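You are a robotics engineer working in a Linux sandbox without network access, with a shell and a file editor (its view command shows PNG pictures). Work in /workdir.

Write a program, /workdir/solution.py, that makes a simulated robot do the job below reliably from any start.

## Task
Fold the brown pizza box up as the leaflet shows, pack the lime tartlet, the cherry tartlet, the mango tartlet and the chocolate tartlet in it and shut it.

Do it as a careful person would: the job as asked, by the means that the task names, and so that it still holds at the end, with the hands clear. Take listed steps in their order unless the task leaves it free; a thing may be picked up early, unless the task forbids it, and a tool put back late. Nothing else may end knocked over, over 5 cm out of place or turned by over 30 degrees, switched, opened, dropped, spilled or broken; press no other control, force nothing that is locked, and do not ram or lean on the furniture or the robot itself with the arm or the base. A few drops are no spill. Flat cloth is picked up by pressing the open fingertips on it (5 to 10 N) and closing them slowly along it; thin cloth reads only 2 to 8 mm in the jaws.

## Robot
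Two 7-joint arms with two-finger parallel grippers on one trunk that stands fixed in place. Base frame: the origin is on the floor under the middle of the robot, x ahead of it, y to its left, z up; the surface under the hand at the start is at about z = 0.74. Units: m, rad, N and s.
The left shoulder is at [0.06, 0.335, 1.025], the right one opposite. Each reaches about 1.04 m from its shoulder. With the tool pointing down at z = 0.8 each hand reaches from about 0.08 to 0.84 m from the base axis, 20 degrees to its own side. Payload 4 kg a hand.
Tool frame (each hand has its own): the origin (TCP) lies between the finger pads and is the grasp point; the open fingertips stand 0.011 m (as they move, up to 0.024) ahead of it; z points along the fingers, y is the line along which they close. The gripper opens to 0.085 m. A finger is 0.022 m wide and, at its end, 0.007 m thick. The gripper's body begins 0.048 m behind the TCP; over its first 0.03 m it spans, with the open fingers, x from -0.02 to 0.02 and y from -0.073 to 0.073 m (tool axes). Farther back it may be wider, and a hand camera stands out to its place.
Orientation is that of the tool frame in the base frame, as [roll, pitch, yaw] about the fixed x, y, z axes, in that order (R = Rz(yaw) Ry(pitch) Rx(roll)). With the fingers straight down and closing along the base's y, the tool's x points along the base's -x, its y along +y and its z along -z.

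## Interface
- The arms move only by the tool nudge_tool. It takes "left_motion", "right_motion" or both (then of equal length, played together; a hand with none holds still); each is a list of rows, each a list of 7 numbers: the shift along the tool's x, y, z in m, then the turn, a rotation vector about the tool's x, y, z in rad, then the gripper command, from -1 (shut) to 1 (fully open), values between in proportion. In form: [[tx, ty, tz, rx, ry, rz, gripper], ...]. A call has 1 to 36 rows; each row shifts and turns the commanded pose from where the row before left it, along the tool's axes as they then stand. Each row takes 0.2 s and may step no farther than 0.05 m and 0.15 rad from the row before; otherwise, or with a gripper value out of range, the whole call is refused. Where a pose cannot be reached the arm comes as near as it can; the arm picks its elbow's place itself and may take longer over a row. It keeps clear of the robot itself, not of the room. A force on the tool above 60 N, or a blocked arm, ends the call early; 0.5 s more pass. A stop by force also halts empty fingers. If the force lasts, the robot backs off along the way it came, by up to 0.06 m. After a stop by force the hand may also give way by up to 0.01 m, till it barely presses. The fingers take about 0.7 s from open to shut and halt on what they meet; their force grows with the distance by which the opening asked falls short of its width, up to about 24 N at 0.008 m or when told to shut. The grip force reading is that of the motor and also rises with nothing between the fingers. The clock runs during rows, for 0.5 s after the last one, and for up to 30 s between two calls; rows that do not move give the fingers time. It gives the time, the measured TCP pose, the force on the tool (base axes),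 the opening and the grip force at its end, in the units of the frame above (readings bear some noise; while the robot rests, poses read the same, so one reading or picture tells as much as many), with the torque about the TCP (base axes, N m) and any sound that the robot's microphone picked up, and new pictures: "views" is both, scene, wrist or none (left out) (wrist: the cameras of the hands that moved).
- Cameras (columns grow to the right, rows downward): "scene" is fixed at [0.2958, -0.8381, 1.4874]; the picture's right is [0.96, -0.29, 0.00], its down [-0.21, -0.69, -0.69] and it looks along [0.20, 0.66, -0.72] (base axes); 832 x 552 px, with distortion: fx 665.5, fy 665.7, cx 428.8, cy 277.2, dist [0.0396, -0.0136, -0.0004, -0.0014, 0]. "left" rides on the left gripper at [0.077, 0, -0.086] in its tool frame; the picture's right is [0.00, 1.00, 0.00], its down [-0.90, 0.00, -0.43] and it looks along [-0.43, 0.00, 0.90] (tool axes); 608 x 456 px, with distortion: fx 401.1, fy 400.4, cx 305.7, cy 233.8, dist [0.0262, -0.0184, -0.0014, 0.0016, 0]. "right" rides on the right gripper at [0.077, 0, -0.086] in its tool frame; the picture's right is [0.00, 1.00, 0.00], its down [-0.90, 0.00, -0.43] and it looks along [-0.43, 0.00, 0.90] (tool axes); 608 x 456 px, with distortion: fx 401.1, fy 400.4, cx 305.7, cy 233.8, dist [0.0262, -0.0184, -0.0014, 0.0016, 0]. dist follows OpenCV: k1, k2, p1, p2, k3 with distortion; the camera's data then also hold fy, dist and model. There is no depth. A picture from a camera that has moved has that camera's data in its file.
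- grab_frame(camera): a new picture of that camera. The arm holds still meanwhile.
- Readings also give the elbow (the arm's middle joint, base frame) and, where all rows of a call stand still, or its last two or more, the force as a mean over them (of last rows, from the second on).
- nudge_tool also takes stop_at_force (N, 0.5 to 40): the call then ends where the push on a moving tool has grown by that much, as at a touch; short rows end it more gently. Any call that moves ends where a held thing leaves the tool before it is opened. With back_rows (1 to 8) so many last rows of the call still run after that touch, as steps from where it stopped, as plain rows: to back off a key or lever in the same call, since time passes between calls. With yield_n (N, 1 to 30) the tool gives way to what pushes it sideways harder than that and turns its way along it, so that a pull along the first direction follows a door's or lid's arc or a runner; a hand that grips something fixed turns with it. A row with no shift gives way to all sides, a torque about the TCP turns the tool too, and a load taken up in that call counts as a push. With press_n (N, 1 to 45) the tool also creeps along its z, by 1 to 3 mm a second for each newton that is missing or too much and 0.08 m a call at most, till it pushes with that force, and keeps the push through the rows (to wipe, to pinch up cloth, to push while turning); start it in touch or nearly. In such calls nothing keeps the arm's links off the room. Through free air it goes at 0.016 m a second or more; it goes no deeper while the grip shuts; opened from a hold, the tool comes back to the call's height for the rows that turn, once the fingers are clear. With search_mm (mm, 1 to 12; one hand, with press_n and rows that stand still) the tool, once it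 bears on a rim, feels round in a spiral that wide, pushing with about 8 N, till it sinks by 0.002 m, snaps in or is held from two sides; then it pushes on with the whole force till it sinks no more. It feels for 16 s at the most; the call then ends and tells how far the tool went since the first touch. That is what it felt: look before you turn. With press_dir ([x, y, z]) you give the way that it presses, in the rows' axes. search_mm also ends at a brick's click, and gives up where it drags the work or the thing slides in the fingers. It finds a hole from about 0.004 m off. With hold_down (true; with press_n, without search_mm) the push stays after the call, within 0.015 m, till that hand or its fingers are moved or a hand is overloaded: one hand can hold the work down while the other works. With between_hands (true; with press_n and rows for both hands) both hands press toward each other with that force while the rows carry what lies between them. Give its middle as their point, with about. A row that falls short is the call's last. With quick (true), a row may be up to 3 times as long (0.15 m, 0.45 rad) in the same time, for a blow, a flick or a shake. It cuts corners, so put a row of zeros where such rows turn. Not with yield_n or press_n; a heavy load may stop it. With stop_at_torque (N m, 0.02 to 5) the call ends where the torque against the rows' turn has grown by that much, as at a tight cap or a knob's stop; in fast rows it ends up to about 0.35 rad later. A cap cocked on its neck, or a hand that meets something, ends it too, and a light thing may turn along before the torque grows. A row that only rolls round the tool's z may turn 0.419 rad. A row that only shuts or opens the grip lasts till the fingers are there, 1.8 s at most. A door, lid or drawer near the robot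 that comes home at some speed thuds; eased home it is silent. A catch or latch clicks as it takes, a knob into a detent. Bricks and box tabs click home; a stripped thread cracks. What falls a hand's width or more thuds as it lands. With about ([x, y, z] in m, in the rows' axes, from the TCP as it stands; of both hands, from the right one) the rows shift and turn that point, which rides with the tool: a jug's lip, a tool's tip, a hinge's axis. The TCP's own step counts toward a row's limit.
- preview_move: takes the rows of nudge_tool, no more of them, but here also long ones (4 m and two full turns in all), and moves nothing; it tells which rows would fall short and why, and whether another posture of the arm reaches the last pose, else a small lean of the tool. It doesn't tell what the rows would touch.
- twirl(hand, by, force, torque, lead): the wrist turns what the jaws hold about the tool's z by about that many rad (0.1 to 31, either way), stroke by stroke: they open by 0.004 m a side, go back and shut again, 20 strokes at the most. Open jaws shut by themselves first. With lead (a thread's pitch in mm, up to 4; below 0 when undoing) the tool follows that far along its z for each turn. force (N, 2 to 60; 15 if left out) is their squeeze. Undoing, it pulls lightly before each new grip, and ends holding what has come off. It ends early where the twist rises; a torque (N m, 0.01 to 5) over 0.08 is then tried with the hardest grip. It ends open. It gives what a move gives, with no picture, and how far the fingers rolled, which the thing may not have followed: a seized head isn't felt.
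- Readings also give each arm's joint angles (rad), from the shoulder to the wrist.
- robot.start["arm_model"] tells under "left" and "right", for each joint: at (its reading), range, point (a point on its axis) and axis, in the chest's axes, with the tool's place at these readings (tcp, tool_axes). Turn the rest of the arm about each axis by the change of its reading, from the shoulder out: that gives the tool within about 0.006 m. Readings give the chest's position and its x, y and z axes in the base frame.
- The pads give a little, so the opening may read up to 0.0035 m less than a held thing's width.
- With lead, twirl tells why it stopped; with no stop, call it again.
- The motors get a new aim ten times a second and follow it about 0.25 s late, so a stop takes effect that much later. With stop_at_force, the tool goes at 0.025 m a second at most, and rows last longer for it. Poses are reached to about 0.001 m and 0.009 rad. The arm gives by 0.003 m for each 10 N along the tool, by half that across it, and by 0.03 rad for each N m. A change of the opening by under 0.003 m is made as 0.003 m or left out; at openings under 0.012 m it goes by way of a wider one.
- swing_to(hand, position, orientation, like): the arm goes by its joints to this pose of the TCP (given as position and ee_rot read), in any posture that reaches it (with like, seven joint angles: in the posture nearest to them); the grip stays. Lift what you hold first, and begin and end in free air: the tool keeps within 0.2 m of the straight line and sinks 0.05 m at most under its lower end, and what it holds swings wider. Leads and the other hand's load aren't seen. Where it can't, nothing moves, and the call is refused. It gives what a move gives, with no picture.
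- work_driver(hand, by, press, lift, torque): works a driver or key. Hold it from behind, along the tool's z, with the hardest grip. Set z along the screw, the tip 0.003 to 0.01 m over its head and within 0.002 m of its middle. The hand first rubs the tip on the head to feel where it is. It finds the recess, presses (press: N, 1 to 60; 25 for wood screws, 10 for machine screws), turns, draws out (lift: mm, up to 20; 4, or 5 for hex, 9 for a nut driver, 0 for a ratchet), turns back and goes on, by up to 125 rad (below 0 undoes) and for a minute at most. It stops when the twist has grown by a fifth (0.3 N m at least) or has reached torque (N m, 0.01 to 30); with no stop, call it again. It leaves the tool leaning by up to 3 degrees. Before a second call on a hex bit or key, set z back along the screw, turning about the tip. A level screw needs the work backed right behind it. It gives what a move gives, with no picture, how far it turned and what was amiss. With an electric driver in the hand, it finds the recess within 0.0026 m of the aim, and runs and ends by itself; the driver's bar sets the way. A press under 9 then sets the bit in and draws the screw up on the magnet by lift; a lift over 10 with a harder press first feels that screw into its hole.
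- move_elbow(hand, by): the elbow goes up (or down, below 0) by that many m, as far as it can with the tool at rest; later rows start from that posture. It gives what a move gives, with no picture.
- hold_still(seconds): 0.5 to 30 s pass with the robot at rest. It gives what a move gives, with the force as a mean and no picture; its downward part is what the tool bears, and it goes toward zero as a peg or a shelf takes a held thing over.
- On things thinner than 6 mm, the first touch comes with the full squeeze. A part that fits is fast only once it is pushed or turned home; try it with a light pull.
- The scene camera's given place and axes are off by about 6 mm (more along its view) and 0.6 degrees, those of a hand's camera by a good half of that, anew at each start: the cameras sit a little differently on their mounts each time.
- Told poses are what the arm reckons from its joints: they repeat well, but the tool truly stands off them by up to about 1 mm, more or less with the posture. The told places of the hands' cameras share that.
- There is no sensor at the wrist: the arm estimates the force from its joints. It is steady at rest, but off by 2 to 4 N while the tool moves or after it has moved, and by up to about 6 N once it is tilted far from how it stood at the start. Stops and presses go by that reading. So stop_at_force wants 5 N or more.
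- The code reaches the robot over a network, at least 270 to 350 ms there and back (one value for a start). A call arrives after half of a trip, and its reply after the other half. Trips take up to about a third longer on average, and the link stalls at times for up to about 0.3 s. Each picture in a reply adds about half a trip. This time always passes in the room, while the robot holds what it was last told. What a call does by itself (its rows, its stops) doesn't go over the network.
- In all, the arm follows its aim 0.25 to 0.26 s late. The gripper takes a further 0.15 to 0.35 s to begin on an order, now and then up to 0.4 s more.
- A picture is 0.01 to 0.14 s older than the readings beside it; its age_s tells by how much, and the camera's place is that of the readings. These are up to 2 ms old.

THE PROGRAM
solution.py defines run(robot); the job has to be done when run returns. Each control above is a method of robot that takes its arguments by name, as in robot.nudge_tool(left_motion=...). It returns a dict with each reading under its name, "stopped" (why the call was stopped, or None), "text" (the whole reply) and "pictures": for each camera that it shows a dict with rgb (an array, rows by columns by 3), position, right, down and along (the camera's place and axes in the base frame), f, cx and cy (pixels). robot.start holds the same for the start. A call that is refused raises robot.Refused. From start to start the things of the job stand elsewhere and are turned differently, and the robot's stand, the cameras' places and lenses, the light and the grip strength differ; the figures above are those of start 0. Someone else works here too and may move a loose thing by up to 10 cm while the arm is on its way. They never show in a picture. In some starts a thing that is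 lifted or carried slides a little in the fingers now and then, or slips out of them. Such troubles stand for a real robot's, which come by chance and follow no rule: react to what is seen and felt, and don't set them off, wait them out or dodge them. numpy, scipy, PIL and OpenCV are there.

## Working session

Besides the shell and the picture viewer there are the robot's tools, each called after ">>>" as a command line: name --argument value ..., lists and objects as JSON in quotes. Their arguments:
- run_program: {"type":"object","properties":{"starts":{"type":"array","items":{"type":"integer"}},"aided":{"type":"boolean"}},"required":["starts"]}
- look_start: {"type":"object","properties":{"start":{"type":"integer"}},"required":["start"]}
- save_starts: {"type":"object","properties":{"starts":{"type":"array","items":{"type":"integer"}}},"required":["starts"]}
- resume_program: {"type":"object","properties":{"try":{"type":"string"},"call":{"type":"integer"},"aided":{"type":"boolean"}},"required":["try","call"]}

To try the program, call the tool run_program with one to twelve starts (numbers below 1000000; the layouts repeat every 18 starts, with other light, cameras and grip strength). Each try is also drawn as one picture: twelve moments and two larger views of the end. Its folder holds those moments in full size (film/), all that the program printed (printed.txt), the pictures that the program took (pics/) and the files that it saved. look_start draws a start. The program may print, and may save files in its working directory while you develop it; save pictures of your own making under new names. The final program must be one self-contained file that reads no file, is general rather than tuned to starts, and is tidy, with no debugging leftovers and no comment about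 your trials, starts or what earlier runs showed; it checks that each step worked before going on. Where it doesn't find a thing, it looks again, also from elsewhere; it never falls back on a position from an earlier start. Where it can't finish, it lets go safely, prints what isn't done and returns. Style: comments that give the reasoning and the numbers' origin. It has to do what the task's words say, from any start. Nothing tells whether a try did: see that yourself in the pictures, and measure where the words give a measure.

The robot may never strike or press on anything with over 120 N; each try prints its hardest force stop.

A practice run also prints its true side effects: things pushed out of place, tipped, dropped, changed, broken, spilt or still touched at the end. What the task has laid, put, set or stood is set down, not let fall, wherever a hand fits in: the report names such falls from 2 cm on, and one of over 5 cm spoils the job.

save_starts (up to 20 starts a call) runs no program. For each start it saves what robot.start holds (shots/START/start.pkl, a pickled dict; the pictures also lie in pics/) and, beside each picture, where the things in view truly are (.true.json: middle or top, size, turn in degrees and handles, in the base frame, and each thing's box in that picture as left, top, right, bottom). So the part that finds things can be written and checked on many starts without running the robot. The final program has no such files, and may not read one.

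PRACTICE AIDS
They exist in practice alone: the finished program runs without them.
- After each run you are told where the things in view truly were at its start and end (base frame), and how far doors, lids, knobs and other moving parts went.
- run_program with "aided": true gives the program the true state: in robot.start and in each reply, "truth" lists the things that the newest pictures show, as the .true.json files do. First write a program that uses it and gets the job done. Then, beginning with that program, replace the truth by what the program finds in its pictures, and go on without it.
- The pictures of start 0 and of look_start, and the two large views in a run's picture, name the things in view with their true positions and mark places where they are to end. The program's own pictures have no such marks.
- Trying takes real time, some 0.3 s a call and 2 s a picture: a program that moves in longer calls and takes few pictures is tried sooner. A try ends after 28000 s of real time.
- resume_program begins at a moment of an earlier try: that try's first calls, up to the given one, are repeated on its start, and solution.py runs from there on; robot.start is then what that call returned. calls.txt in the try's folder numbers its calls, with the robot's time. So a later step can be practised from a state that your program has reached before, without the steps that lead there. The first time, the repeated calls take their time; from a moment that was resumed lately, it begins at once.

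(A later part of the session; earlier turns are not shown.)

```bash
cd /workdir; sed -n 262,490p src/p6.py
```

```text
            free = GRID[::3, ::3][mean_over(self.table.top, 0, 45)[::3, ::3] > 0.98]
            free = free[(clearance(free) > margin + 15) & (np.abs(free[:, 1]) < 540)]
            for other, place in self.tartlets.items():
                free = free[np.linalg.norm(free - place, axis=1) > (100 if other != name else 0)]
            free = [place for place in free[np.argsort(np.linalg.norm(free - self.tartlets[name], axis=1))]
                    if place[0] > 370 and not self.arms.overreach(hand, place + 60 * Z).any()]
            if not free:
                raise Trouble('no room to set the %s tartlet aside' % name)
            grasp = self.pick(name, hand)
            height = self.carry_height(name, [self.tartlets[name], free[0]])
            self.carry(name, hand, grasp, [(free[0] + height * Z, grasp[0]), (free[0], grasp[0])])
            self.look()

    # ------------------------------------------------------------------ placing the box

    def slide_box(self, lowest, highest, choices):
        """Slides the box square in front of the robot, its floor's middle between these x.

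        Both pegs take their places against the card, in the best of the `choices`, and move as one.
        """
        arms, side = self.arms, self.box.frame.hand
        hands = (self.front, self.rear)

        def course():
            x, y, _ = pose = self.box.frame.pose
            inset = min((highest - lowest) / 2, 15)
            goal = vec(np.clip(x, lowest + inset, highest - inset), side * np.clip(side * y, -105, -75), 0)
            return [Frame(*between, side) for between in np.linspace(pose, goal, 9)]

        def leeway(pegs):
            """The pegs must stay on the table and off the leaflet, and should be in reach when upright."""
            tips = [(hand, frame.to_room(peg[0])) for frame in frames for hand, peg in zip(hands, pegs)]
            return min(min(tip[0] - self.table.edge,
                           np.linalg.norm(self.table.leaflet - tip, axis=1).min(initial=99) - 20,
                           30 - np.linalg.norm(arms.overreach(hand, tip)) / 4) for hand, tip in tips)

        def ways(hand, peg):
            place, out, push = peg

            def at(frame, off=0, height=0, force=0 * Z, rows=1):
                tip = frame.to_room(place + off * out)
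                along = unit(arms.overreach(hand, tip) - WRIST * Z)
                tip = arms.nearest(hand, tip + (height + 11 * np.hypot(*along[:2])) * Z, along)
                return Way(tip, along, frame.axes @ -X, 0, frame.axes @ force, rows)

            first, last, down = frames[0], frames[-1], push * Z
            return ([self.rise(hand), at(first, 9, 100)],
                    [at(first, 9, 10), at(first, 9, 0, down, 3), Way(), at(first, 0, 0, push, 4), Way()]
                    + [at(frame, 0, 0, push, rows) for frame in frames[1:]]
                    + [Way(rows=2), at(last, 4, 0, down, 2), at(last, 4, 6, rows=2), at(last, 4, 70)])

        for _ in range(4):
            x, y, yaw = self.box.frame.pose
            if lowest <= x <= highest and -120 <= side * y <= -60 and abs(yaw) < 2:
                return
            self.make_room(course()[1:], 8)
            arms.frame, frames = ROOM, course()
            pegs = max(choices, key=leeway)
            stride = max(np.linalg.norm(frames[1].to_room(peg[0]) - frames[0].to_room(peg[0])) for peg in pegs)
            rows = 1 + int(stride / 8)
            paths = {hand: ways(hand, peg) for hand, peg in zip(hands, pegs)}
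            arms.travel({hand: path[0] for hand, path in paths.items()})
            arms.move({hand: path[1] for hand, path in paths.items()})
            self.box = Box(frames[-1], self.box.folds)
            self.look()
        raise Trouble('the box does not slide into place')

    def place_blank(self):
        """Both arms must reach all edges, and a finger needs 30 mm between the far edge and the leaflet."""
        leaflet, edge = self.table.leaflet, self.table.edge
        beside = np.abs(leaflet[:, 1] * self.box.frame.hand - 10) < 260
        highest = min(562, leaflet[beside, 0].min(initial=1000) - 182)
        lowest = max(edge + 150, min(490, highest - 20))
        if lowest > highest - 10:
            # The table's edge must not lie where a finger feels for the card: let the near edges overhang instead.
            lowest, highest = edge + 101, edge + 111
        self.slide_box(lowest, highest, [in_nooks(across) for across in SIDES])
        self.make_room([self.box.frame], 4)

    def leave_edge(self):
        """A box that was folded at the table's edge is pushed to where it stands wholly on the table."""
        self.slide_box(self.table.edge + 145, 640, [INSIDE_FAR_WALLS])

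    # ------------------------------------------------------------------ folding

    def approach(self, paths):
        """Brings both hands in from their own ends of the box, so that they don't meet on the way."""
        apart = max(0, 230 - (paths[self.rear][0].tip[1] - paths[self.front][0].tip[1])) / 2
        first = {}
        for hand, end in ((self.front, -1), (self.rear, 1)):
            way = paths[hand][0]
            first[hand] = [Way(self.arms.nearest(hand, way.tip + vec(0, end * apart, 20), way.along),
                               way.along, way.camera, way.gap)]
        self.arms.travel(first)
        self.arms.move(paths)

    def leave(self):
        """Lifts both hands off the box and draws them apart."""
        tips = {hand: self.arms.tip(hand) for hand in HANDS}
        apart = max(0, 230 - (tips[self.rear][1] - tips[self.front][1])) / 2
        paths = {}
        for hand, end in ((self.front, -1), (self.rear, 1)):
            above = self.rise(hand)
            paths[hand] = [Way(tips[hand] + 3 * Z, rows=2), above, Way(above.tip + end * apart * Y)]
        self.arms.move(paths)

    def bite(self, hand, fold, squeeze, rises):
        """Lifts a panel that lies flat on the table, where no finger gets under it.

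        The peg presses against the card's edge and takes it up by friction, first a little and then far
        enough for the crease to keep 12 degrees. Each touch also measures where the edge is.
        """
        arms, out = self.arms, fold.out

        def lifting(angle):
            return (-squeeze * np.interp(angle, [15, 35], [1, 0.8]) * fold.radial(angle)
                    + fold.lift * min(1, 0.13 + 0.095 * angle) * fold.normal(angle))

        for rise in rises:
            # A light push on the table keeps the tip as low as it can be.
            arms.move({hand: [fold.way(0, -4 * Z, 2, off=3), Way(rows=2), fold.way(0, -4 * Z),
                              Way(push=-squeeze * out - 3 * Z, rows=3), Way(rows=2)]})
            miss = (arms.tip(hand) - fold.way(0).tip) @ out
            if abs(miss) > 6 or arms.force(hand) @ out > -0.35 * squeeze:
                raise Trouble('the edge is not where it was seen')
            arms.frame = arms.frame.shifted(miss * out)
            angles = fold.angle_at(np.r_[0, 0, np.arange(1, min(rise, 6)), np.arange(6, rise, 2), rise])
            arms.move({hand: [fold.way(0, -squeeze * out - 3 * Z, 2)] + [fold.way(a, lifting(a)) for a in angles]})
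            if arms.force(hand) @ out > -0.3 * squeeze:
                raise Trouble('the finger slipped off the edge')
            # Card that snaps back loses its set, so it is eased down.
            back = np.linspace(1, 0.35, 5)[1:] * angles[-1]
            arms.move({hand: [fold.way(a, -0.7 * squeeze * fold.radial(a)) for a in back]
                       + [fold.way(back[-1], rows=3, off=4)]})

    def push_up(self, hand, fold, start, top, lean, ears=0.0):
        """Folds a panel that stands `start` degrees off the table on to `top`; returns the force's course."""
        # The tip starts on the table, in case the panel has sprung back farther than expected.
        depth = min(fold.length * sind(start), 12)

        def push(angle):
            lift = fold.lift * min(1, 0.2 + (angle - start) / 25)
            if angle < 40:      # the edge is still carried by friction
                inward = min(2 + 1.85 * fold.lift, 1.1 * fold.lift / sind(angle))
                return -inward * fold.out + Z * (lift - inward * sind(angle)) / cosd(angle)
            if angle < 90:
                return -fold.out * lift / sind(angle)
            return (lift + ears * max(0, angle - 131)) * fold.normal(angle)

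        angles = [*np.arange(start, 45, 3), *np.arange(max(start, 48), top, 6), top, top, top]
        self.arms.move({hand: [fold.way(start, -3 * Z, 2, depth, off=4), Way(rows=2),
                               fold.way(start, push(start) - 3 * Z, 3, depth)]
                        + [fold.way(a, push(a), depth=np.interp(a, [12, 50, 70], [depth, 12, 9]),
                                    lean=np.interp(a, [50, top], [0, lean])) for a in angles]})
        return push

    def start_fold(self, name, fold, pusher, holder, hold, squeeze=21, rise=25):
        """Holds the box and gets the peg under a panel's edge; returns the angle from which to push on."""
        arms, start = self.arms, self.box.folds[name]
        self.make_room([self.box.frame], 0)
        outside = fold.way(0, off=7) if start < 11 else fold.way(start, off=10)
        self.approach({holder: hold[0],
                       pusher: [Way(vec(*outside.tip[:2], 100), -Z, fold.camera, 0), Way(outside.tip + 8 * Z)]})
        if start >= 11:
            arms.move({holder: hold[1]})
            return start
        arms.move({holder: hold[1], pusher: [fold.way(0, -4 * Z, 3, off=5)]})
        self.bite(pusher, fold, squeeze, (3, rise))
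        return 12 if fold.length < 50 else 5

    def crease(self, name, fold, pusher, holder, hold, top, least, ears=0.0):
        """Folds a panel past its place, to `top`, so that it springs back to at least `least`."""
        if self.box.folds[name] >= least:
            return
        arms, lean, top = self.arms, 12, min(top + self.extra[name], 165)
        start = self.start_fold(name, fold, pusher, holder, hold, rise=25 if fold.length > 40 else 20)
        aim = top - 3
        push = self.push_up(pusher, fold, start, aim, lean, ears)
        for _ in range(3):
            short = top - fold.angle_under(arms.tip(pusher), lean)
            if short < 1:
                break
            aim += short
            arms.move({pusher: [fold.way(aim, push(top), 2, 9, lean), Way(rows=2)]})
        arms.wait(8)
        arms.move({pusher: [fold.way(a, fold.lift * fold.normal(a) * max(0, (a / top - KEPT) / (1 - KEPT)), 1, 9,
                                     np.interp(a, [50, top], [0, lean])) for a in np.arange(top, KEPT * top - 15, -8)]})
        self.leave()
        self.look([name], [{name: KEPT * top}])
        if self.box.folds[name] < least:
            if self.box.folds[name] > least - 20:
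                self.extra[name] += (least + 3 - self.box.folds[name]) / KEPT
            raise Trouble('the %s stands at %.0f degrees' % (name, self.box.folds[name]))

    def crease_across(self, name, across, y, half_width, length, **angles):
        """A side or a wing. The arm on that end of the box reaches farther, so it takes the far place of the two.

        The other hand holds the card down in line with the push and leans out of the pusher's way.
        """
        own, other = (self.rear, self.front) if y > 100 else (self.front, self.rear)
        pusher, holder = (own, other) if across > 0 else (other, own)
        hold = holding((-40 * across, y), (-0.42 if across > 0 else 0.15) * X, vec(8 * across, 0, -36))
        self.crease(name, Fold((across * half_width, y), across * X, length, -X, 6), pusher, holder, hold, **angles)

    def fold_side(self, across):
        # Sides that lean out leave the front wall without a stop; past 92 degrees their ears catch on the floor.
        self.crease_across(SIDES[across] + ' side', across, 0, 91.4, 43.3, top=145, least=82, ears=0.6)

    def fold_wing(self, across):
        # Wings that lean in a little find their own way inside the walls as the lid comes down.
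        self.crease_across(SIDES[across] + ' wing', across, 243, 87, 35.5, top=156, least=89)

    def fold_flap(self):
        # Left short of square, the flap later presses against the front wall, and that keeps the lid shut.
        self.crease('flap', Fold((0, 322.7), Y, 35, -Y, 6), self.rear, self.front,
                    holding((0, 175), -0.4 * Y, vec(0, 8, -36)), top=112, least=56)

    def fold_ears(self, end):
        arms, top = self.arms, 146
        pusher, holder = (self.front, self.rear) if end < 0 else (self.rear, self.front)
        names = {across: '%s %s ear' % (word, 'front' if end < 0 else 'back') for across, word in SIDES.items()}
        hold = holding((0, -125 * end), -0.3 * end * Y, -15 * Z)
        self.approach({holder: hold[0] + hold[1], pusher: [Way(vec(0, 130 * end, 100), -Z, -X, 0)]})
        for across in [across for across, name in names.items() if self.box.folds[name] < 60]:
            start = around_ear(across, end, -42)
            arms.move({pusher: [Way(start.tip + 70 * Z), start]
                       + [around_ear(across, end, a) for a in [*range(-30, top, 10), top]]})
            arms.wait(4)
            # On the way back the peg must not slide outward along the ear: that would drag the side open.
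```

```bash
cd /workdir; cat src/p3.py; cat src/tail.py; cat src/mk.sh
```

```text
# --------------------------------------------------------------------------- the box

# The box frame has its origin in the middle of the floor, y toward the lid and x away from the robot.
# All sizes were measured on the flat blank, in mm.
CARD = 2.5              # thickness
MID = 1.3               # height of the creases' axes


def mirrored(half):
    return half + [(-x, y) for x, y in reversed(half)]


# name: (parent, a point of the crease, direction from the crease to the free edge, outline on the flat blank)
PANELS = {
    'floor': (None, (0, 0), Y, mirrored([(91.4, -96.6), (91.4, 96.8)])),
    'front': ('floor', (0, -96.6), -Y, mirrored([(93, -96.6), (93, -139.5)])),
    'top': ('front', (0, -139.5), -Y, mirrored([(89, -139.5), (89, -146.4)])),
    'inner': ('top', (0, -146.4), -Y, mirrored([(88.5, -146.4), (85.7, -188), (68, -188), (66, -191),
                                                (35, -191), (33, -188)])),
    'back': ('floor', (0, 96.8), Y, mirrored([(91.4, 96.8), (91.4, 139.8)])),
    'lid': ('back', (0, 139.8), Y, mirrored([(88, 139.8), (88, 322.7)])),
    'flap': ('lid', (0, 322.7), Y, mirrored([(82.5, 322.7), (71, 357.7)])),
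}
SIDES = {-1: 'near', 1: 'far'}
for sign, word in SIDES.items():
    for name, parent, crease, out, outline in (
            ('side', 'floor', (91.4, 0), sign * X, [(91.4, -93.3), (134.7, -93.3), (134.7, 93.3), (91.4, 93.3)]),
            ('front ear', word + ' side', (0, -93.3), -Y,
             [(94.5, -93.3), (132.7, -93.3), (132.7, -131), (122.5, -150), (94.5, -150)]),
            ('back ear', word + ' side', (0, 93.3), Y,
             [(94.5, 93.3), (132.7, 93.3), (132.7, 123.5), (123.5, 143.3), (94.5, 143.3)]),
            ('wing', 'lid', (87, 0), sign * X,
             [(87, 144), (100, 150), (114, 165), (122.5, 184), (122.5, 302.5), (87, 315.5)])):
        PANELS[word + ' ' + name] = (parent, (sign * crease[0], crease[1]), out, [(sign * x, y) for x, y in outline])


class Box:
    """Where the box lies (a Frame) and how far each crease is folded (degrees)."""

    def __init__(self, frame, folds=None):
        self.frame, self.folds = frame, dict(folds or dict.fromkeys(PANELS, 0.0))

    def values(self, names):
        return np.r_[self.frame.pose, [self.folds[name] for name in names]]

    def with_values(self, names, values):
        return Box(Frame(*values[:3], self.frame.hand), {**self.folds, **dict(zip(names, values[3:]))})

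    def slope(self):
        """How far the lid has come over: 0 when it lies flat, 180 when it is shut."""
        return self.folds['back'] + self.folds['lid']

    def height(self):
        return np.concatenate(self.corners(), 1)[..., 2].max()

    def corners(self):
        """For each panel its corners in the room: [outer or inner face, corner, xyz]."""
        placed, corners = {None: (self.frame.axes, self.frame.origin)}, []
        for name, (parent, crease, out, outline) in PANELS.items():
            (turn, shift), pivot = placed[parent], vec(*crease, MID)
            fold = turned(vec(out[1], -out[0], 0), self.folds[name])
            turn, shift = placed[name] = turn @ fold, shift + turn @ (pivot - fold @ pivot)
            corners.append(np.array([[(x, y, z) for x, y in outline] for z in (0, CARD)]) @ turn.T + shift)
        return corners


# --------------------------------------------------------------------------- pictures

# What one of a hand's own fingers hides of its picture (px) when shut and when open, with a margin for the
# camera's mounting. The other finger is its mirror image.
SHUT_FINGER = np.array([(-20, 456), (150, 340), (225, 340), (240, 282), (268, 266), (304, 266), (304, 456)])
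OPEN_FINGER = np.array([(-20, 456), (-20, 410), (55, 350), (120, 285), (185, 285), (185, 380), (160, 456)])


class Picture:
    """A picture with its camera, sorted into card, table and the rest."""

    def __init__(self, data, mount, shut=True):
        self.data, self.mount = data, mount
        self.rgb = cv2.GaussianBlur(np.asarray(data['rgb'], np.float32), (0, 0), 0.7)
        self.position = in_mm(data['position'])
        self.axes = np.column_stack([data['right'], data['down'], data['along']])
        finger = cv2.fillPoly(np.zeros(self.rgb.shape[:2], np.uint8), [SHUT_FINGER if shut else OPEN_FINGER], 1)
        self.clear = (finger | finger[:, ::-1]) == 0
        # Logs of colours' ratios don't depend on the light's strength. The table has as much red as blue, so
        # balancing those on it removes the colour cast. Card is then 0.3 to 0.6 warm and paper up to 0.15.
        warmth, green = self.tints(1)
        table = (green > 0.1) & (green - warmth / 2 > 0.05) & self.clear
        cast, level = (np.median(warmth[table]), np.median(green[table])) if table.any() else (0, 0.2)
        self.warmth, green = self.tints(np.exp(cast * vec(-0.5, 0, 0.5)))
        self.card = (self.warmth > 0.21) & (green < 0.16)
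        self.table = (green > 0.45 * level) & ~self.card & self.clear      # glare halves its green at worst

    def tints(self, gains):
        """How warm (red against blue) and how green each pixel is; the offset calms the noise in the dark."""
        red, green, blue = np.moveaxis(np.log(self.rgb * gains + 12), 2, 0)
        # Where a bright picture clips the red, it is put as far above green as green is above blue, as in card.
        red = np.where(self.rgb[..., 0] > 247, np.maximum(red, 2 * green - blue), red)
        return red - blue, green - (red + blue) / 2

    def project(self, points, mount=None):
        """Pixels of room points. `mount` is the camera's true shift (mm) and turn (mrad) in its told axes."""
        mount = self.mount if mount is None else mount
        seen = ((points - self.position) @ self.axes - mount[:3]) @ cv2.Rodrigues(mount[3:] / 1000)[0]
        # Far outside the view the lens's polynomial turns back on itself, hence the limits.
        x, y = np.moveaxis(np.clip(seen[..., :2] / np.maximum(seen[..., 2:], 10), -30, 30), -1, 0)
        k1, k2, p1, p2, _ = self.data['dist']
        square = np.minimum(x * x + y * y, 1.2)
        scale = 1 + k1 * square + k2 * square ** 2 + 2 * (p1 * np.clip(y, -1, 1) + p2 * np.clip(x, -1, 1))
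        return np.stack([self.data['f'] * (x * scale + p2 * square) + self.data['cx'],
                         self.data['fy'] * (y * scale + p1 * square) + self.data['cy']], -1)

    def at(self, layer, pixels):
        """Values of a layer at a table of pixels; 0 outside the picture."""
        return cv2.remap(layer.astype(np.float32), pixels.astype(np.float32), None, cv2.INTER_LINEAR)

    def silhouette(self, corners):
        mask = np.zeros(self.card.shape, np.uint8)
        pixels = np.rint(self.project(np.concatenate(corners, 1)) * 16).astype(np.int32)
        for panel in np.split(pixels, np.cumsum([panel.shape[1] for panel in corners])[:-1], 1):
            cv2.fillPoly(mask, [panel[0]], 1, shift=4)
            cv2.fillPoly(mask, [panel[1]], 1, shift=4)
        return mask


def overlap(pictures, box):
    """Pixels of card that the box's silhouette covers, less the other pixels that it covers."""
    corners, score = box.corners(), 0
    for picture in pictures:
        covered = (picture.silhouette(corners) > 0) & picture.clear
        score += 2 * np.count_nonzero(covered & picture.card) - np.count_nonzero(covered)
    return score


def climb(pictures, box):
    """Coarse fit: shifts and turns the box while the overlap grows. Returns the box and its overlap."""
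    pose, best, stride = box.frame.pose, overlap(pictures, box), 16
    while stride >= 2:
        before = best
        for change in np.vstack([np.eye(3), -np.eye(3)]) * vec(1, 1, 0.3) * stride:
            score = overlap(pictures, box.with_values([], pose + change))
            if score > best:
                pose, best = pose + change, score
        stride /= 2 if best == before else 1
    return box.with_values([], pose), best


def scan(pictures, box, name):
    """Tries all angles of a crease; the expected one stays unless another is clearly better."""
    tries = [box.with_values([name], np.r_[box.frame.pose, angle]) for angle in range(0, 121, 6)]
    best = max(tries, key=lambda other: overlap(pictures, other))
    return best if overlap(pictures, best) > overlap(pictures, box) + 150 else box


def rim(box):
    """Points every 7 mm along all panels' edges, [face, point, xyz], and each one's edge and panel."""
    points, along, panels = [], [], []
    for (name, (_, _, _, outline)), corners in zip(PANELS.items(), box.corners()):
        for first in range(len(outline)):
            start, edge = corners[:, first - 1], corners[:, first] - corners[:, first - 1]
            count = int(np.linalg.norm(np.subtract(outline[first], outline[first - 1])) / 7)
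            points.append(start[:, None] + edge[:, None] * (np.arange(count)[:, None] + 0.5) / max(count, 1))
            along += [edge[0] / np.linalg.norm(edge[0])] * count
            panels += [name] * count
    return np.concatenate(points, 1), np.array(along), np.array(panels)


def match_edges(picture, box, reach):
    """Looks for the card's edge across the box's silhouette, up to `reach` px to either side.

    Returns the rim points that should be seen, their faces and normals, and where along each normal
    the edge was found (nan for nowhere).
    """
    points, along, _ = rim(box)
    pixels = picture.project(points)
    normal = (picture.project(points[0] + along) - pixels[0]) @ [[0, 1], [-1, 0]]
    normal /= np.linalg.norm(normal, axis=1, keepdims=True) + 1e-9
    across = lambda middle, steps: middle[:, None] + normal[:, None] * steps[:, None]
    covered = picture.at(picture.silhouette(box.corners()), across(pixels.mean(0), vec(-6, -3.5, 3.5, 6))) > 0.5
    normal[covered[:, 2]] *= -1
    face = (np.sum((pixels[1] - pixels[0]) * normal, 1) > 0).astype(int)
    pixels = pixels[face, np.arange(len(face))]
    steps = np.arange(-reach - 5, reach + 6.0)
    profile = across(pixels, steps)
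    index = np.flatnonzero((covered[:, 0] == covered[:, 1]) & (covered[:, 2] == covered[:, 3])
                           & (covered[:, 1] != covered[:, 2]) & (picture.at(picture.clear, profile).min(1) > 0.99))
    found = np.full(len(index), np.nan)
    cards, colours = picture.at(picture.card, profile) > 0.5, picture.at(picture.rgb, profile)
    for row, (card, colour) in enumerate(zip(cards[index], colours[index])):
        ends = [i for i in np.flatnonzero(card[4:-5] & ~card[5:-4]) + 4
                if card[i - 3:i].all() and not card[i + 1:i + 5].any()]
        if ends:
            # The edge lies where the blend from the card's colour to the background's is half done.
            i = min(ends, key=lambda end: abs(steps[end]))
            blend = colour[i - 2:i + 5] @ vec(1, 0, -1)
            share = np.clip((blend[1:-1] - blend[-1]) / max(blend[0] - blend[-1], 1), 0, 1)
            found[row] = steps[i] - 1.5 + share.sum() + pixels[index[row]] @ normal[index[row]]
    return index, face[index], normal[index], found


def refine(pictures, box, names=(), calibrate=False):
    """Fine fit of the box's place and the named creases to the card's edges, by least squares.

    With `calibrate` the cameras' mounts are fitted too. Returns the box and the share of its
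    silhouette that was found within 2 px.
    """
    mounts = list({id(picture.mount): picture.mount for picture in pictures}.values()) if calibrate else []
    count = 3 + len(names)
    values = np.concatenate([box.values(names), *mounts])
    expected = np.r_[values[:count], np.zeros(6 * len(mounts))]
    # How far each value may well be off; the mounts' 3.5 mm and 6 mrad are the task's.
    spread = np.r_[20, 20, 5, np.full(len(names), 10), [3.5, 3.5, 3.5, 6, 6, 6] * len(mounts)]

    def misses(trial):
        points = rim(box.with_values(names, trial[:count]))[0]
        tried = {id(mount): part for mount, part in zip(mounts, trial[count:].reshape(-1, 6))}
        return np.concatenate([
            np.sum(picture.project(points[face, index], tried.get(id(picture.mount))) * normal, 1) - found
            for picture, (index, face, normal, found) in zip(pictures, matches)])

    for reach in (14, 8, 4, 4):
        matches = [match_edges(picture, box, reach) for picture in pictures]
        miss = misses(values)
        slopes = np.nan_to_num([(misses(values + change) - miss) / 0.05 for change in np.eye(len(values)) * 0.05])
        # Edges that are far off for this round count less: they belong to something else.
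        weights = np.nan_to_num(1 / (1 + (miss / (reach / 4)) ** 2))
        values = values - np.linalg.solve((slopes * weights) @ slopes.T + np.diag(spread ** -2.0),
                                          (slopes * weights) @ np.nan_to_num(miss) + (values - expected) / spread ** 2)
        box = box.with_values(names, values[:count])
        for mount, part in zip(mounts, values[count:].reshape(-1, 6)):
            mount[:] = part
    miss = misses(values)
    return box, np.count_nonzero(np.abs(miss) < 2) / max(len(miss), 40)


def search_blank(pictures):
    """Finds the flat blank anywhere on the table, with its lid to either side."""
    flat = [Box(Frame(x, y, yaw, hand)) for x in range(400, 800, 50) for y in range(-300, 301, 60)
            for yaw in range(-60, 61, 30) for hand in (1, -1)]
    flat.sort(key=lambda box: -overlap(pictures, box))
    starts = [box for hand in (1, -1) for box in [box for box in flat if box.frame.hand == hand][:2]]
    return max((climb(pictures, box) for box in starts), key=lambda result: result[1])[0]


# ======== DEV TAIL ========
import pickle,base64,builtins,sys
np.set_printoptions(precision=1,suppress=True,linewidth=200)
RESUME=None; STOP=None
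LOG=open('log.txt','w'); CALLS=[0]; TR={}
def log(*a):
    builtins.print(f'[{CALLS[0]}]',*a,file=LOG,flush=True)
def print(*a): log(*a); builtins.print(f'[{CALLS[0]}]',*a)
def truth(res):
    t=res.get('truth') or []
    if isinstance(t,dict): t=t.get('things',t)
    return {x['name'].replace('brown pizza box','').strip() or 'box':x for x in t}
class Spy:
    def __init__(s,r): s.r=r; s.start=r.start; s.Refused=r.Refused; s.job=None
    def __getattr__(s,n):
        def call(**k):
            CALLS[0]+=1; res=getattr(s.r,n)(**k)
            if res.get('pictures') and res.get('truth'): TR.clear(); TR.update(truth(res))
            if n=='grab_frame': return res
            a=s.job.arms; old=a.reply; a.reply=res; f=sys._getframe(3); f=f.f_back if f.f_code.co_name=="move" else f; f=f.f_back if f.f_code.co_name in("travel","roll") else f; nm=f.f_code.co_name+'<'+f.f_back.f_code.co_name
            o=' '.join(f"{h[0]}{a.tip(h)} F{a.force(h)}"+(f" g{a.opening(h):.1f}/{res[h+'_grip_force']}" if a.opening(h)>1 else '') for h in HANDS); a.reply=old
            x=[l[:260] for l in res['text'].splitlines() if any(w in l for w in('out of reach','heard','itself','stopped'))]
            log(f"{res['time_s']:.0f}s {nm}:{f.f_lineno}",o,*x)
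            return res
        return call
def tname(n,hand):
    n={'front':'front wall','top':'wall top','inner':'inner wall','back':'back wall','flap':'lid flap'}.get(n,n).replace(' wing',' lid wing')
    return n.replace('near','left' if hand>0 else 'right').replace('far','right' if hand>0 else 'left')
def report(job,names):
    b=job.box; o=f'box{b.frame.pose}'
    if 'box' in TR: o+=f" err{b.frame.pose[:2]-in_mm(TR['box']['centre'])[:2]} yaw{(TR['box']['yaw']+90)%180-90}"
    for n in names: o+=f" {n}={b.folds[n]:.1f}/{TR.get(tname(n,b.frame.hand),{}).get('now')}"
    return o
_refine=refine
def refine(p,b,names=(),calibrate=False):
    r=_refine(p,b,names,calibrate); log(f'  refine {r[1]:.2f}',r[0].frame.pose,{n:round(r[0].folds[n],1) for n in names}); return r
_look=Job.look
def look(self,creases=(),*g):
    try: _look(self,creases,*g)
    finally: log('  LOOK',report(self,creases),f'bias{self.bias[1]:.1f} |',' '.join(f"{''.join(w[0] for w in n.split())}={v['now']}" for n,v in sorted(TR.items()) if abs(v.get('now',0))>2))
Job.look=look
def peek(job,tag,cam='scene'):
    res=job.arms.robot.grab_frame(camera=cam) if cam else None
    log('  PEEK',tag,' '.join(f"{''.join(w[0] for w in n.split())}={v['now']}" for n,v in sorted(TR.items()) if abs(v.get('now',0))>2), in_mm(TR['box']['centre'])[:2]-job.box.frame.pose[:2] if 'box' in TR else '')
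EXP=None
def run(robot):
    spy=Spy(robot)
    if RESUME:
        first,CALLS[0],d,ad=pickle.loads(base64.b64decode(RESUME[min(RESUME,key=lambda t:abs(t-robot.start['time_s']))])); spy.start=dict(robot.start,arm_model=ad['model'])
        job=Job(spy); job.arms.__dict__.update(ad); d=dict(d); box=d.pop('box'); tab=d.pop('table'); job.__dict__.update(d)
        job.box=Box(Frame(*box[0],box[1]),box[2]); job.arms.frame=job.box.frame; job.table=Table.__new__(Table); job.table.edge,job.table.leaflet=tab[0],tab[1].astype(float); job.table.top=np.unpackbits(tab[2])[:GRID[...,0].size].reshape(GRID.shape[:2])>0
    else: job=Job(spy); first=0
    spy.job=job; steps=job.steps()
    if EXP and not EXP(job,first): return
    for i,(name,work,creases) in list(enumerate(steps))[first:STOP]:
        if job.table:
            d={k:v for k,v in job.__dict__.items() if k!='arms'}; d['box']=(job.box.frame.pose,job.box.frame.hand,job.box.folds); d['table']=(job.table.edge,job.table.leaflet[::7].astype(np.int16),np.packbits(job.table.top))
            pickle.dump((i,CALLS[0],d,{k:v for k,v in job.arms.__dict__.items() if k not in('robot','reply','frame')}),open(f'state{i}.pkl','wb'))
        log('STEP',i,name)
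        ok=job.attempt(work,creases,TRIES if work!=job.pack else 2*TRIES)
        if job.box: log('END',i,f"{job.arms.reply['time_s']:.0f}s",report(job,creases[0] if creases else []))
        if i==12 and ok: print('packed',*[f'{n}{job.box.frame.from_room(p)[:2]}' for n,p in job.tartlets.items()])
        if i==0 and ok: log('TABLE',job.table.edge,job.tartlets,job.mounts)
        if not ok: print('FAILED',i,name); break
    else: print('finished')
TRIES=4
def trace(*fns):
    _move=Arms.move
    def move(self,paths,step=30,**o):
        f=sys._getframe(1); n=max(map(len,paths.values()))
        if f.f_code.co_name not in fns or o: return _move(self,paths,step,**o)
        if len(paths)>1: _move(self,paths,step); peek(self.robot.job,f'L{f.f_lineno}'); return
        (h,w),=paths.items(); k=2 if n<14 else 3
        if n>16: k=9
        for i in range(0,n,k): _move(self,{h:w[i:i+k]},step); peek(self.robot.job,f'L{f.f_lineno}.{i}')
    Arms.move=move
#!/bin/bash
# mk.sh final | mk.sh dev ["extra python"] | mk.sh res "TRY:STEP ..." ["extra python"]
cd /workdir; cat src/p0.py src/p[1-6].py > solution.py 2>/dev/null
[ "$1" = final ] && exit
cat src/tail.py >> solution.py
if [ "$1" = res ]; then python3 - $2 <<'P'
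import sys,base64,pickle
out={}
for a in sys.argv[1:]:
    t,s=a.split(':'); b=open(f'runs/{t}/state{s}.pkl','rb').read(); c=pickle.loads(b)[1]
    tm={int(l.split()[0]):float(l.split()[1]) for l in open(f'runs/{t}/calls.txt') if l.split()[0].isdigit()}[c]
    out[tm]=base64.b64encode(b); print(t,'step',s,'call',c,'time',tm)
open('solution.py','a').write('RESUME='+repr(out)+'\n')
P
echo "$3" >> solution.py; else echo "$2" >> solution.py; fi
python3 -m pyflakes solution.py 2>/dev/null | head; python3 -m py_compile solution.py
```

```bash
cd /workdir; wc runs/075_start32/log.txt runs/075_start46/log.txt; ls runs/075_start32 runs/075_start32/film; cut -c1-260 runs/075_start46/log.txt | sed -n 1,125p
```

```text
  162  2537 16676 runs/075_start32/log.txt
  241  3707 23643 runs/075_start46/log.txt
  403  6244 40319 total
runs/075_start32:
calls.txt
film
film.png
log.txt
pics
printed.txt
solution.py
state1.pkl
state2.pkl
state3.pkl
state4.pkl
state5.pkl
state6.pkl

runs/075_start32/film:
00_0s.png
01_28s.png
02_50s.png
03_82s.png
04_103s.png
05_126s.png
06_159s.png
07_197s.png
08_238s.png
09_304s.png
10_358s.png
11_408s.png
[0] STEP 0 find the things
[1] 2s shoot<survey:725 l[420.1 230.  350.1] F[0.2 1.  0.7] r[ 419.6 -230.   350.2] F[ 0.4 -0.4  0.7]
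[2] 11s shoot<shoot_box:725 l[515.8 206.6 230.1] F[-0.4  1.1  2.1] r[631.5 -95.9 229.9] F[ 0.9  0.8 -0.1]
[2]   refine 0.68 [608.9 -35.   21. ] {}
[2]   refine 0.99 [607.  -35.3  20.9] {}
[3] 16s shoot<look_out:725 l[599.8 330.2 349.8] F[-0.7  0.9 -0.2] r[ 600.8 -330.3  350.7] F[-0.7  0.  -0.7]
[3] END 0 16s box[607.  -35.3  20.9]
[3] TABLE 417.0 {'lime': array([636. , 361.4,   0. ]), 'cherry': array([ 549.8, -291.8,    0. ]), 'chocolate': array([ 652.6, -350. ,    0. ]), 'mango': array([813.4, 284. ,   0. ])} {'left': array([ 1.4, -4.5,  4.1, -1.7,  1.9,  2. ]), 'right': array([-2.2,  
[3] STEP 1 slide the blank into reach
[4] 21s pick<make_room:844 l[429.9 430.1 260.2] F[-0.3  1.6  2.2] r[ 601.  -329.9  350.5] F[ 2.8 -0.6  0.9]
[5] 25s shoot<pick:725 l[430.  430.1 260.3] F[-0.2  0.8  0.5] r[ 550.1 -291.3   63.9] F[ 1.2  0.  -0.6] g85.1/0.1
[6] 28s pick<make_room:860 l[430.  430.1 260.2] F[-0.2  0.5  0.6] r[ 549.6 -293.8   51.8] F[ 0.5 -0.3 -1.1] g70.0/0.0
[7] 30s pick<make_room:861 l[430.  430.1 260.2] F[-0.2  0.8  0.7] r[ 550.3 -293.7    3.9] F[ 0.4 -0.6 -0.9] g70.0/0.0
[8] 33s pick<make_room:866 l[430.  430.1 260.2] F[-0.1  0.7  0.6] r[ 549.5 -293.7    3.9] F[ 0.8 -0.5  1.1] g52.0/1.6
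[9] 35s pick<make_room:867 l[430.  430.1 260.2] F[-0.2  0.6  0.6] r[ 549.4 -293.7    3.8] F[ 0.8 -0.6  1.1] g52.0/1.3
[10] 38s pick<make_room:866 l[430.  430.1 260.2] F[0.  0.4 0.6] r[ 549.3 -293.7    4.3] F[ 1.  -0.2  0.6] g56.3/1.8 stopped in row 8 (right hand): the held thing left the tool; the commanded pose is now the measured one
[11] 40s pick<make_room:867 l[430.  430.1 260.2] F[-0.4  0.7  0.6] r[ 549.4 -293.7    3.3] F[ 1.1 -0.1  0.9] g50.8/0.2
[12] 43s pick<make_room:866 l[430.  430.1 260.2] F[-0.2  0.5  0.6] r[ 549.2 -293.8    3.3] F[ 0.7 -0.4  1.6] g48.8/4.2
[13] 45s pick<make_room:867 l[430.  430.1 260.2] F[-0.3  0.6  0.6] r[ 549.2 -293.8    3.2] F[ 0.8 -0.2  1.6] g48.8/3.6
[14] 47s carry<make_room:889 l[430.  430.  260.2] F[-1.1  1.8  1.3] r[ 548.1 -353.7   22.6] F[ 0.7 -0.8 -0.2] g48.8/3.9
[15] 48s carry<make_room:896 l[430.  430.1 260.2] F[-0.9  1.5  1.4] r[ 547.3 -354.1    3.5] F[ 1.6 -1.8  0.2] g48.8/3.4
[16] 50s let_go<carry:919 l[429.9 430.1 260.2] F[-0.8  1.4  1.1] r[ 547.9 -354.2    4.1] F[ 2.5 -1.4 -0.7] g63.2/0.0
[17] 52s let_go<carry:920 l[430.  430.  260.2] F[-0.6  1.3  1. ] r[ 548.  -354.    70.2] F[ 0.2 -0.1  0.3] g63.2/0.0
[18] 56s shoot<shoot_box:725 l[513.5 209.4 230.9] F[-0.7  0.9  1. ] r[629.3 -92.9 230.2] F[0.6 0.9 0.6]
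[18]   refine 1.00 [607.  -35.3  20.9] {}
[18]   LOOK box[607.  -35.3  20.9] bias0.0 | 
[19] 61s slide_box<place_blank:1007 l[673.8 157.5 100. ] F[-0.5  0.8  0.8] r[ 566.6 -226.   100.6] F[ 1.6 -1.5 -0.4]
[20] 69s slide_box<place_blank:1008 l[643.4  80.5   0. ] F[-1.3 -3.2 -4.5] r[ 430.3 -230.1    0. ] F[-2.2 -0.5 -4. ]
[21] 72s slide_box<place_blank:1008 l[646.8  78.   69.9] F[-0.4 -0.1  0.9] r[ 420.3 -234.3   70.7] F[ 0.2 -0.5  0. ]
[22] 76s shoot<shoot_box:725 l[522.8 186.9 229.9] F[-1.7 -0.2  1. ] r[ 523.6 -136.7  230. ] F[0.3 0.1 0.7]
[22]   refine 1.00 [527.  -73.3   0.5] {}
[22]   LOOK box[527.  -73.3   0.5] bias0.0 | 
[22] END 1 76s box[527.  -73.3   0.5]
[22] STEP 2 fold the near side
[23] 80s approach<start_fold:1039 l[-152.6  114.8  119.2] F[0.9 0.3 0.4] r[  39.5 -114.5  120. ] F[ 0.4 -0.6 -0.9]
[24] 83s approach<start_fold:1040 l[-152.    -0.     7.6] F[0.7 0.7 0. ] r[39.5  0.2 12.2] F[ 1.7 -0.6 -0.6]
[25] 84s start_fold<crease:1112 l[-151.2    0.1   -1.7] F[-0.4  1.3 -0.1] r[39.  -0.1  3.7] F[ -5.2  -0.9 -35.3]
[26] 87s bite<start_fold:1066 l[-143.6    0.5   -1.8] F[18.4  0.1  0.4] r[39.1 -0.1  3.7] F[ -5.7  -1.  -34.8]
[27] 89s bite<start_fold:1073 l[-144.5    0.3    3.7] F[19.   0.6  1.6] r[38.1  0.1  3.9] F[ -6.9  -1.2 -34. ]
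[28] 92s bite<start_fold:1078 l[-149.4   -0.     1.1] F[-1.2  0.5  2.1] r[38.2  0.1  3.9] F[ -6.5  -0.9 -34.7]
[29] 94s bite<start_fold:1066 l[-144.7    1.    -1.1] F[18.5  1.   0.4] r[38.2  0.1  3.9] F[ -6.9  -1.1 -34.1]
[30] 99s bite<start_fold:1073 l[-135.5    0.6   25.3] F[13.1  0.7 -0.7] r[37.6 -0.1  3.7] F[ -7.8  -1.3 -33.8]
[31] 102s bite<start_fold:1078 l[-148.     0.1   10.1] F[-0.8  0.9  1. ] r[37.6 -0.1  3.7] F[ -7.5  -1.4 -34.3]
[32] 110s push_up<crease:1096 l[-76.5   0.9  21.2] F[ 9.1  0.3 -6.5] r[37.5 -0.1  3.7] F[ -7.7  -1.2 -33.8]
[33] 111s push_up<crease:1096 l[-76.    0.9  20.7] F[ 8.5  0.8 -5.8] r[37.5 -0.1  3.7] F[ -7.7  -1.2 -33.9]
[34] 112s crease<crease_across:1129 l[-75.    1.   19.7] F[ 7.7  1.2 -7.7] r[37.5 -0.1  3.7] F[ -7.8  -1.4 -33.8]
[35] 121s crease<crease_across:1130 l[-74.4   1.   18.9] F[ 6.8  1.5 -6.6] r[37.5 -0.1  3.7] F[ -7.5  -1.2 -33.9]
[36] 124s crease<crease_across:1131 l[-115.     0.5   33.3] F[-0.8  1.1  0.3] r[37.4 -0.1  3.7] F[ -7.2  -1.1 -34.1]
[37] 128s leave<crease:1050 l[-114.5  115.1  110.7] F[-1.4  0.1  0.1] r[  37.5 -115.   109.8] F[ 2.3 -0.  -1.1]
[38] 132s shoot<shoot_box:725 l[524.8 188.6 231.5] F[-0.6  0.4  1.7] r[ 528.7 -135.6  230.2] F[ 0.5  0.3 -0.4]
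[38]   refine 0.92 [527.9 -73.5   0.5] {'near side': np.float64(85.8)}
[38]   LOOK box[527.9 -73.5   0.5] near side=85.8/None bias0.0 | 
[38] END 2 132s box[527.9 -73.5   0.5] near side=85.8/None
[38] STEP 3 fold the far side
[39] 137s approach<start_fold:1039 l[-40.1 115.8 119.8] F[-0.3  1.1  1.4] r[ 152.8 -114.5  120.4] F[ 1.5 -1.  -1.5]
[40] 139s approach<start_fold:1040 l[-39.6   0.2  14.9] F[-1.3  0.3  0. ] r[152.   -0.3   6.9] F[1.4 1.  0.1]
[41] 141s start_fold<crease:1112 l[-39.   -0.1   6.5] F[  3.7   1.4 -33.8] r[150.4  -0.5   0. ] F[-0.2 -0.6 -6.3]
[42] 144s bite<start_fold:1066 l[-40.3  -0.1   6.4] F[  6.8   0.9 -36.1] r[145.7  -0.8   0.1] F[-22.   -1.2  -3.4]
[43] 146s bite<start_fold:1073 l[-40.7  -0.2   6.3] F[  7.7   0.7 -36.5] r[145.1  -0.6   3. ] F[-21.2  -0.    0.1]
[44] 148s bite<start_fold:1078 l[-40.8  -0.2   6.4] F[  7.3   1.  -36.2] r[149.1  -0.3   0.6] F[ 0.4 -0.6 -2.1]
[45] 151s bite<start_fold:1066 l[-40.8  -0.2   6.3] F[  7.7   0.6 -36.5] r[145.   -0.1   0.1] F[-21.1  -0.5  -3.8]
[46] 156s bite<start_fold:1073 l[-40.9  -0.2   6.3] F[  8.5   0.4 -36.5] r[136.9  -0.3  25.7] F[-16.7  -0.6  -5. ]
[47] 159s bite<start_fold:1078 l[-40.9  -0.2   6.3] F[  8.3   0.7 -36.4] r[148.2  -0.6   8.6] F[ 2.2 -0.4 -0.2]
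[48] 167s push_up<crease:1096 l[-40.7  -0.2   6.3] F[  8.    0.8 -35.9] r[76.1 -1.  20.1] F[ -8.7  -0.3 -12.4]
[49] 168s push_up<crease:1096 l[-40.7  -0.2   6.3] F[  8.1   0.9 -36.2] r[75.6 -0.8 19.5] F[ -8.3  -0.4 -11.7]
[50] 177s crease<crease_across:1130 l[-40.7  -0.3   6.3] F[  8.1   0.8 -36. ] r[74.8 -1.1 18.6] F[ -7.5  -0.4 -10.8]
[51] 180s crease<crease_across:1131 l[-40.6  -0.3   6.3] F[  8.    1.1 -36.2] r[115.7  -1.2  32.1] F[ 1.8 -0.5  0.3]
[52] 183s leave<crease:1050 l[-40.7 114.4 109.4] F[0.6 0.7 1.1] r[ 115.5 -116.8  109.8] F[ 1.2 -0.2 -1.1]
[53] 186s shoot<shoot_box:725 l[526.1 188.3 229.7] F[ 0.5 -0.9  2.3] r[ 528.6 -136.   229.6] F[ 1.4 -1.5  0.1]
[53]   refine 0.86 [525.6 -73.3   0.5] {'far side': np.float64(86.7)}
[53]   LOOK box[525.6 -73.3   0.5] far side=86.7/None bias0.0 | 
[53] END 3 186s box[525.6 -73.3   0.5] far side=86.7/None
[53] STEP 4 fold the front ears
[54] 192s approach<fold_ears:1039 l[ -0.  124.8 120. ] F[-0.4 -0.6  0.6] r[  -0.3 -129.8  120.2] F[ 1.5 -0.3 -0.6]
[55] 194s approach<fold_ears:1040 l[  0.9 124.9   3.3] F[ -0.3   0.2 -13.1] r[  -0.7 -130.3  100.7] F[ 1.   0.1 -1.9]
[56] 201s fold_ears<<lambda>:1171 l[  2.6 131.9   3.2] F[ -1.1  -8.2 -14.7] r[-62.5 -81.4   9.5] F[ 2.8 13.7 -2.9]
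[57] 205s fold_ears<<lambda>:1173 l[  2.6 132.    3.1] F[ -1.4  -8.5 -14.7] r[-62.8 -81.    9.4] F[ 3.3 13.1 -2.9]
[58] 209s fold_ears<<lambda>:1177 l[  2.4 129.7   3. ] F[ -0.9  -5.3 -14.6] r[ -47.9 -121.    80.1] F[ 1.2 -0.1  0.6]
[59] 215s fold_ears<<lambda>:1171 l[  2.3 129.    2.9] F[ -0.9  -4.3 -13.4] r[ 59.6 -73.6   9.5] F[ 1.3  0.4 -2. ]
[60] 220s fold_ears<<lambda>:1173 l[  2.2 128.8   2.9] F[ -1.1  -3.8 -13.3] r[ 59.6 -73.5   9.6] F[ 1.3  0.4 -1.6]
[61] 223s fold_ears<<lambda>:1177 l[  2.2 128.6   2.9] F[ -1.   -3.7 -13.2] r[  45.9 -121.3   79.8] F[0.2 0.4 0.6]
[62] 225s leave<fold_ears:1050 l[  2.1 127.7 110.1] F[-0.4  1.5  0.8] r[  45.5 -121.6  110.4] F[1.2 0.1 0.2]
[63] 229s shoot<shoot_box:725 l[523.  187.6 230.5] F[0.  1.  2.4] r[ 525.  -135.3  231.1] F[ 1.2 -0.3  0.6]
[63]   refine 0.96 [525.  -53.1  -2.4] {'near front ear': np.float64(66.0), 'far front ear': np.float64(70.1), 'near side': np.float64(85.9), 'far side': np.float64(82.3)}
[63]   LOOK box[525.  -53.1  -2.4] near front ear=66.0/None far front ear=70.1/None near side=85.9/None far side=82.3/None bias0.0 | 
[63] END 4 229s box[525.  -53.1  -2.4] near front ear=66.0/None far front ear=70.1/None
[63] STEP 5 fold the back ears
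[64] 234s approach<fold_ears:1039 l[  0.3 129.7 119.1] F[-1.   1.6  1.3] r[   0.2 -125.5  120.2] F[ 1.2 -0.4  0.4]
[65] 236s approach<fold_ears:1040 l[  0.1 130.4 100.4] F[-1.1 -0.1  1.2] r[  -0.8 -125.4    3.2] F[  2.5  -0.5 -13.6]
[66] 243s fold_ears<<lambda>:1171 l[-60.5  73.7   9.8] F[-0.4 -0.1  1. ] r[  -0.7 -125.4    3.2] F[  2.6  -0.4 -13.7]
[67] 248s fold_ears<<lambda>:1173 l[-60.5  73.7   9.9] F[-0.1  0.2  1.1] r[  -0.7 -125.4    3.2] F[  2.4  -0.5 -14. ]
[68] 251s fold_ears<<lambda>:1177 l[-47.6 120.9  79.3] F[-0.8  1.   1.9] r[  -0.7 -125.4    3.2] F[  2.3  -0.4 -13.8]
[69] 257s fold_ears<<lambda>:1171 l[59.6 73.3  9.1] F[1.  0.7 0.4] r[  -0.7 -125.4    3.2] F[  2.3  -0.3 -13.7]
[70] 262s fold_ears<<lambda>:1173 l[59.9 73.5  9.4] F[0.8 1.  0.8] r[  -0.7 -125.4    3.2] F[  2.5  -0.6 -13.9]
[71] 265s fold_ears<<lambda>:1177 l[ 46.1 120.4  79.8] F[0.1 1.8 3.4] r[  -0.7 -125.4    3.2] F[  2.5  -0.4 -13.9]
[72] 267s leave<fold_ears:1050 l[ 45.5 120.4 110.3] F[-0.4  1.8  1.8] r[  -1.2 -125.6  111.5] F[ 1.8 -0.3  0.4]
[73] 271s shoot<shoot_box:725 l[535.1 208.6 231.1] F[-1.7  1.1  1.2] r[ 521.6 -113.5  230.8] F[ 1.6 -0.5  0.1]
[73]   refine 0.99 [524.9 -53.4  -2.4] {'near back ear': np.float64(83.0), 'far back ear': np.float64(83.0), 'near side': np.float64(84.0), 'far side': np.float64(83.5)}
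[73]   LOOK box[524.9 -53.4  -2.4] near back ear=83.0/None far back ear=83.0/None near side=84.0/None far side=83.5/None bias0.0 | 
[73] END 5 271s box[524.9 -53.4  -2.4] near back ear=83.0/None far back ear=83.0/None
[73] STEP 6 lock the front wall
[74] 276s approach<start_fold:1039 l[  0.1  79.6 119.9] F[-0.7  1.2  2.4] r[   0.  -206.2  120.8] F[ 1.9 -0.3  0.1]
[75] 278s approach<start_fold:1040 l[ 0.1 80.1 12.5] F[-0.2  1.2  2.1] r[  -0.2 -206.3    7.7] F[ 0.7  0.4 -1.6]
[76] 280s start_fold<fold_front:1112 l[ 0.7 80.5  3.4] F[ -2.2  -1.7 -30.2] r[  -1.1 -205.3    0.1] F[ 2.6  1.3 -5.4]
[77] 283s bite<start_fold:1066 l[ 0.7 80.6  3.3] F[ -2.2  -2.  -30.4] r[  -1.  -198.9    0. ] F[ 1.7 13.  -5. ]
[78] 285s bite<start_fold:1073 l[ 0.6 80.8  3.3] F[ -1.5  -2.9 -31. ] r[  -0.9 -198.6    2. ] F[ 1.7 13.  -1.2]
[79] 287s bite<start_fold:1078 l[ 0.4 80.7  3.4] F[ -1.4  -3.  -31.1] r[  -0.5 -203.2    0.9] F[ 1.6 -1.3 -0.1]
[80] 290s bite<start_fold:1066 l[ 0.4 80.6  3.4] F[ -1.4  -2.8 -31. ] r[  -1.1 -198.4    0.1] F[ 2.1 12.1 -4.8]
[81] 296s bite<start_fold:1073 l[ 0.4 80.5  3.4] F[ -1.3  -3.5 -31. ] r[  -0.7 -185.3   43.1] F[ 1.2  7.1 -1.6]
[82] 299s bite<start_fold:1078 l[ 0.4 80.5  3.4] F[ -1.2  -3.6 -31.1] r[  -0.  -201.6   16.2] F[ 2.1 -2.   1.3]
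[83] 306s push_up<fold_front:1096 l[ 0.3 80.4  3.4] F[ -1.1  -3.3 -31.2] r[  0.1 -97.2  82.8] F[ 1.3  1.5 -2.6]
[84] 309s fold_front<attempt:1198 l[ 0.3 80.4  3.4] F[  0.2  -2.  -33.4] r[ -0.3 -67.4  61.4] F[ 0.7  2.1 -6.2]
[85] 311s fold_front<attempt:1199 l[ 0.3 80.4  3.4] F[ -0.7   0.1 -32.7] r[  0.9 -51.   48.5] F[  5.2   6.4 -19.4]
[86] 313s fold_front<attempt:1207 l[ 0.3 80.5  3.4] F[ -1.3   0.2 -31.9] r[  1.  -51.6  45.5] F[ 11.    4.7 -47.4]
[87] 315s fold_front<attempt:1209 l[ 1.4 80.5  4.8] F[ 1.9  0.9 -4.3] r[  2.1 -53.   42.4] F[ 2.1 -0.  -3.8] stopped in row 6 (right hand): the force on the tool passed its limit at 61 N (the readings are from after the stop); the commanded pose is now the mea
[87]   trouble: a move ended early (stopped in row 6 (right hand): the force on the tool passed its limit at 61 N (the readings are from after the stop); the commanded pose is now the measured one)
[88] 317s withdraw<attempt:246 l[  1.5 155.5 128.1] F[-0.3  2.5  1.6] r[  1.2 -44.9 129.3] F[ 1.2 -0.3  0.1]
[89] 321s shoot<shoot_box:725 l[536.6 207.1 228.3] F[-0.8  2.6  1.8] r[ 522.8 -116.4  228.9] F[ 1.1 -0.3 -1.4]
[89]   refine 0.65 [525.2 -52.6  -2.3] {'front': np.float64(35.8)}
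[90] 324s shoot<shoot_box:725 l[536.  207.8 279.5] F[0.2 0.5 2.1] r[ 523.1 -114.9  280. ] F[ 1.4 -0.5 -1.7]
[90]   refine 0.96 [525.2 -52.2  -2.3] {'front': np.float64(38.0)}
[90]   LOOK box[525.2 -52.2  -2.3] front=38.0/None bias0.0 | 
[91] 330s approach<fold_front:1039 l[  0.1  80.5 118.1] F[-0.8  1.2  1.2] r[   0.  -164.6  119.6] F[ 2.1 -2.1 -0.6]
[92] 332s approach<fold_front:1040 l[ 0.  81.7  3.2] F[ -0.1  -0.5 -32.4] r[  -0.8 -164.5   31.9] F[ 1.8 -0.3 -0.8]
[93] 337s fold_front<attempt:1204 l[-0.4 88.1  3.6] F[  0.2  -8.2 -35.6] r[ -0.6 -84.3  40. ] F[ 1.  22.7 -2.4]
```

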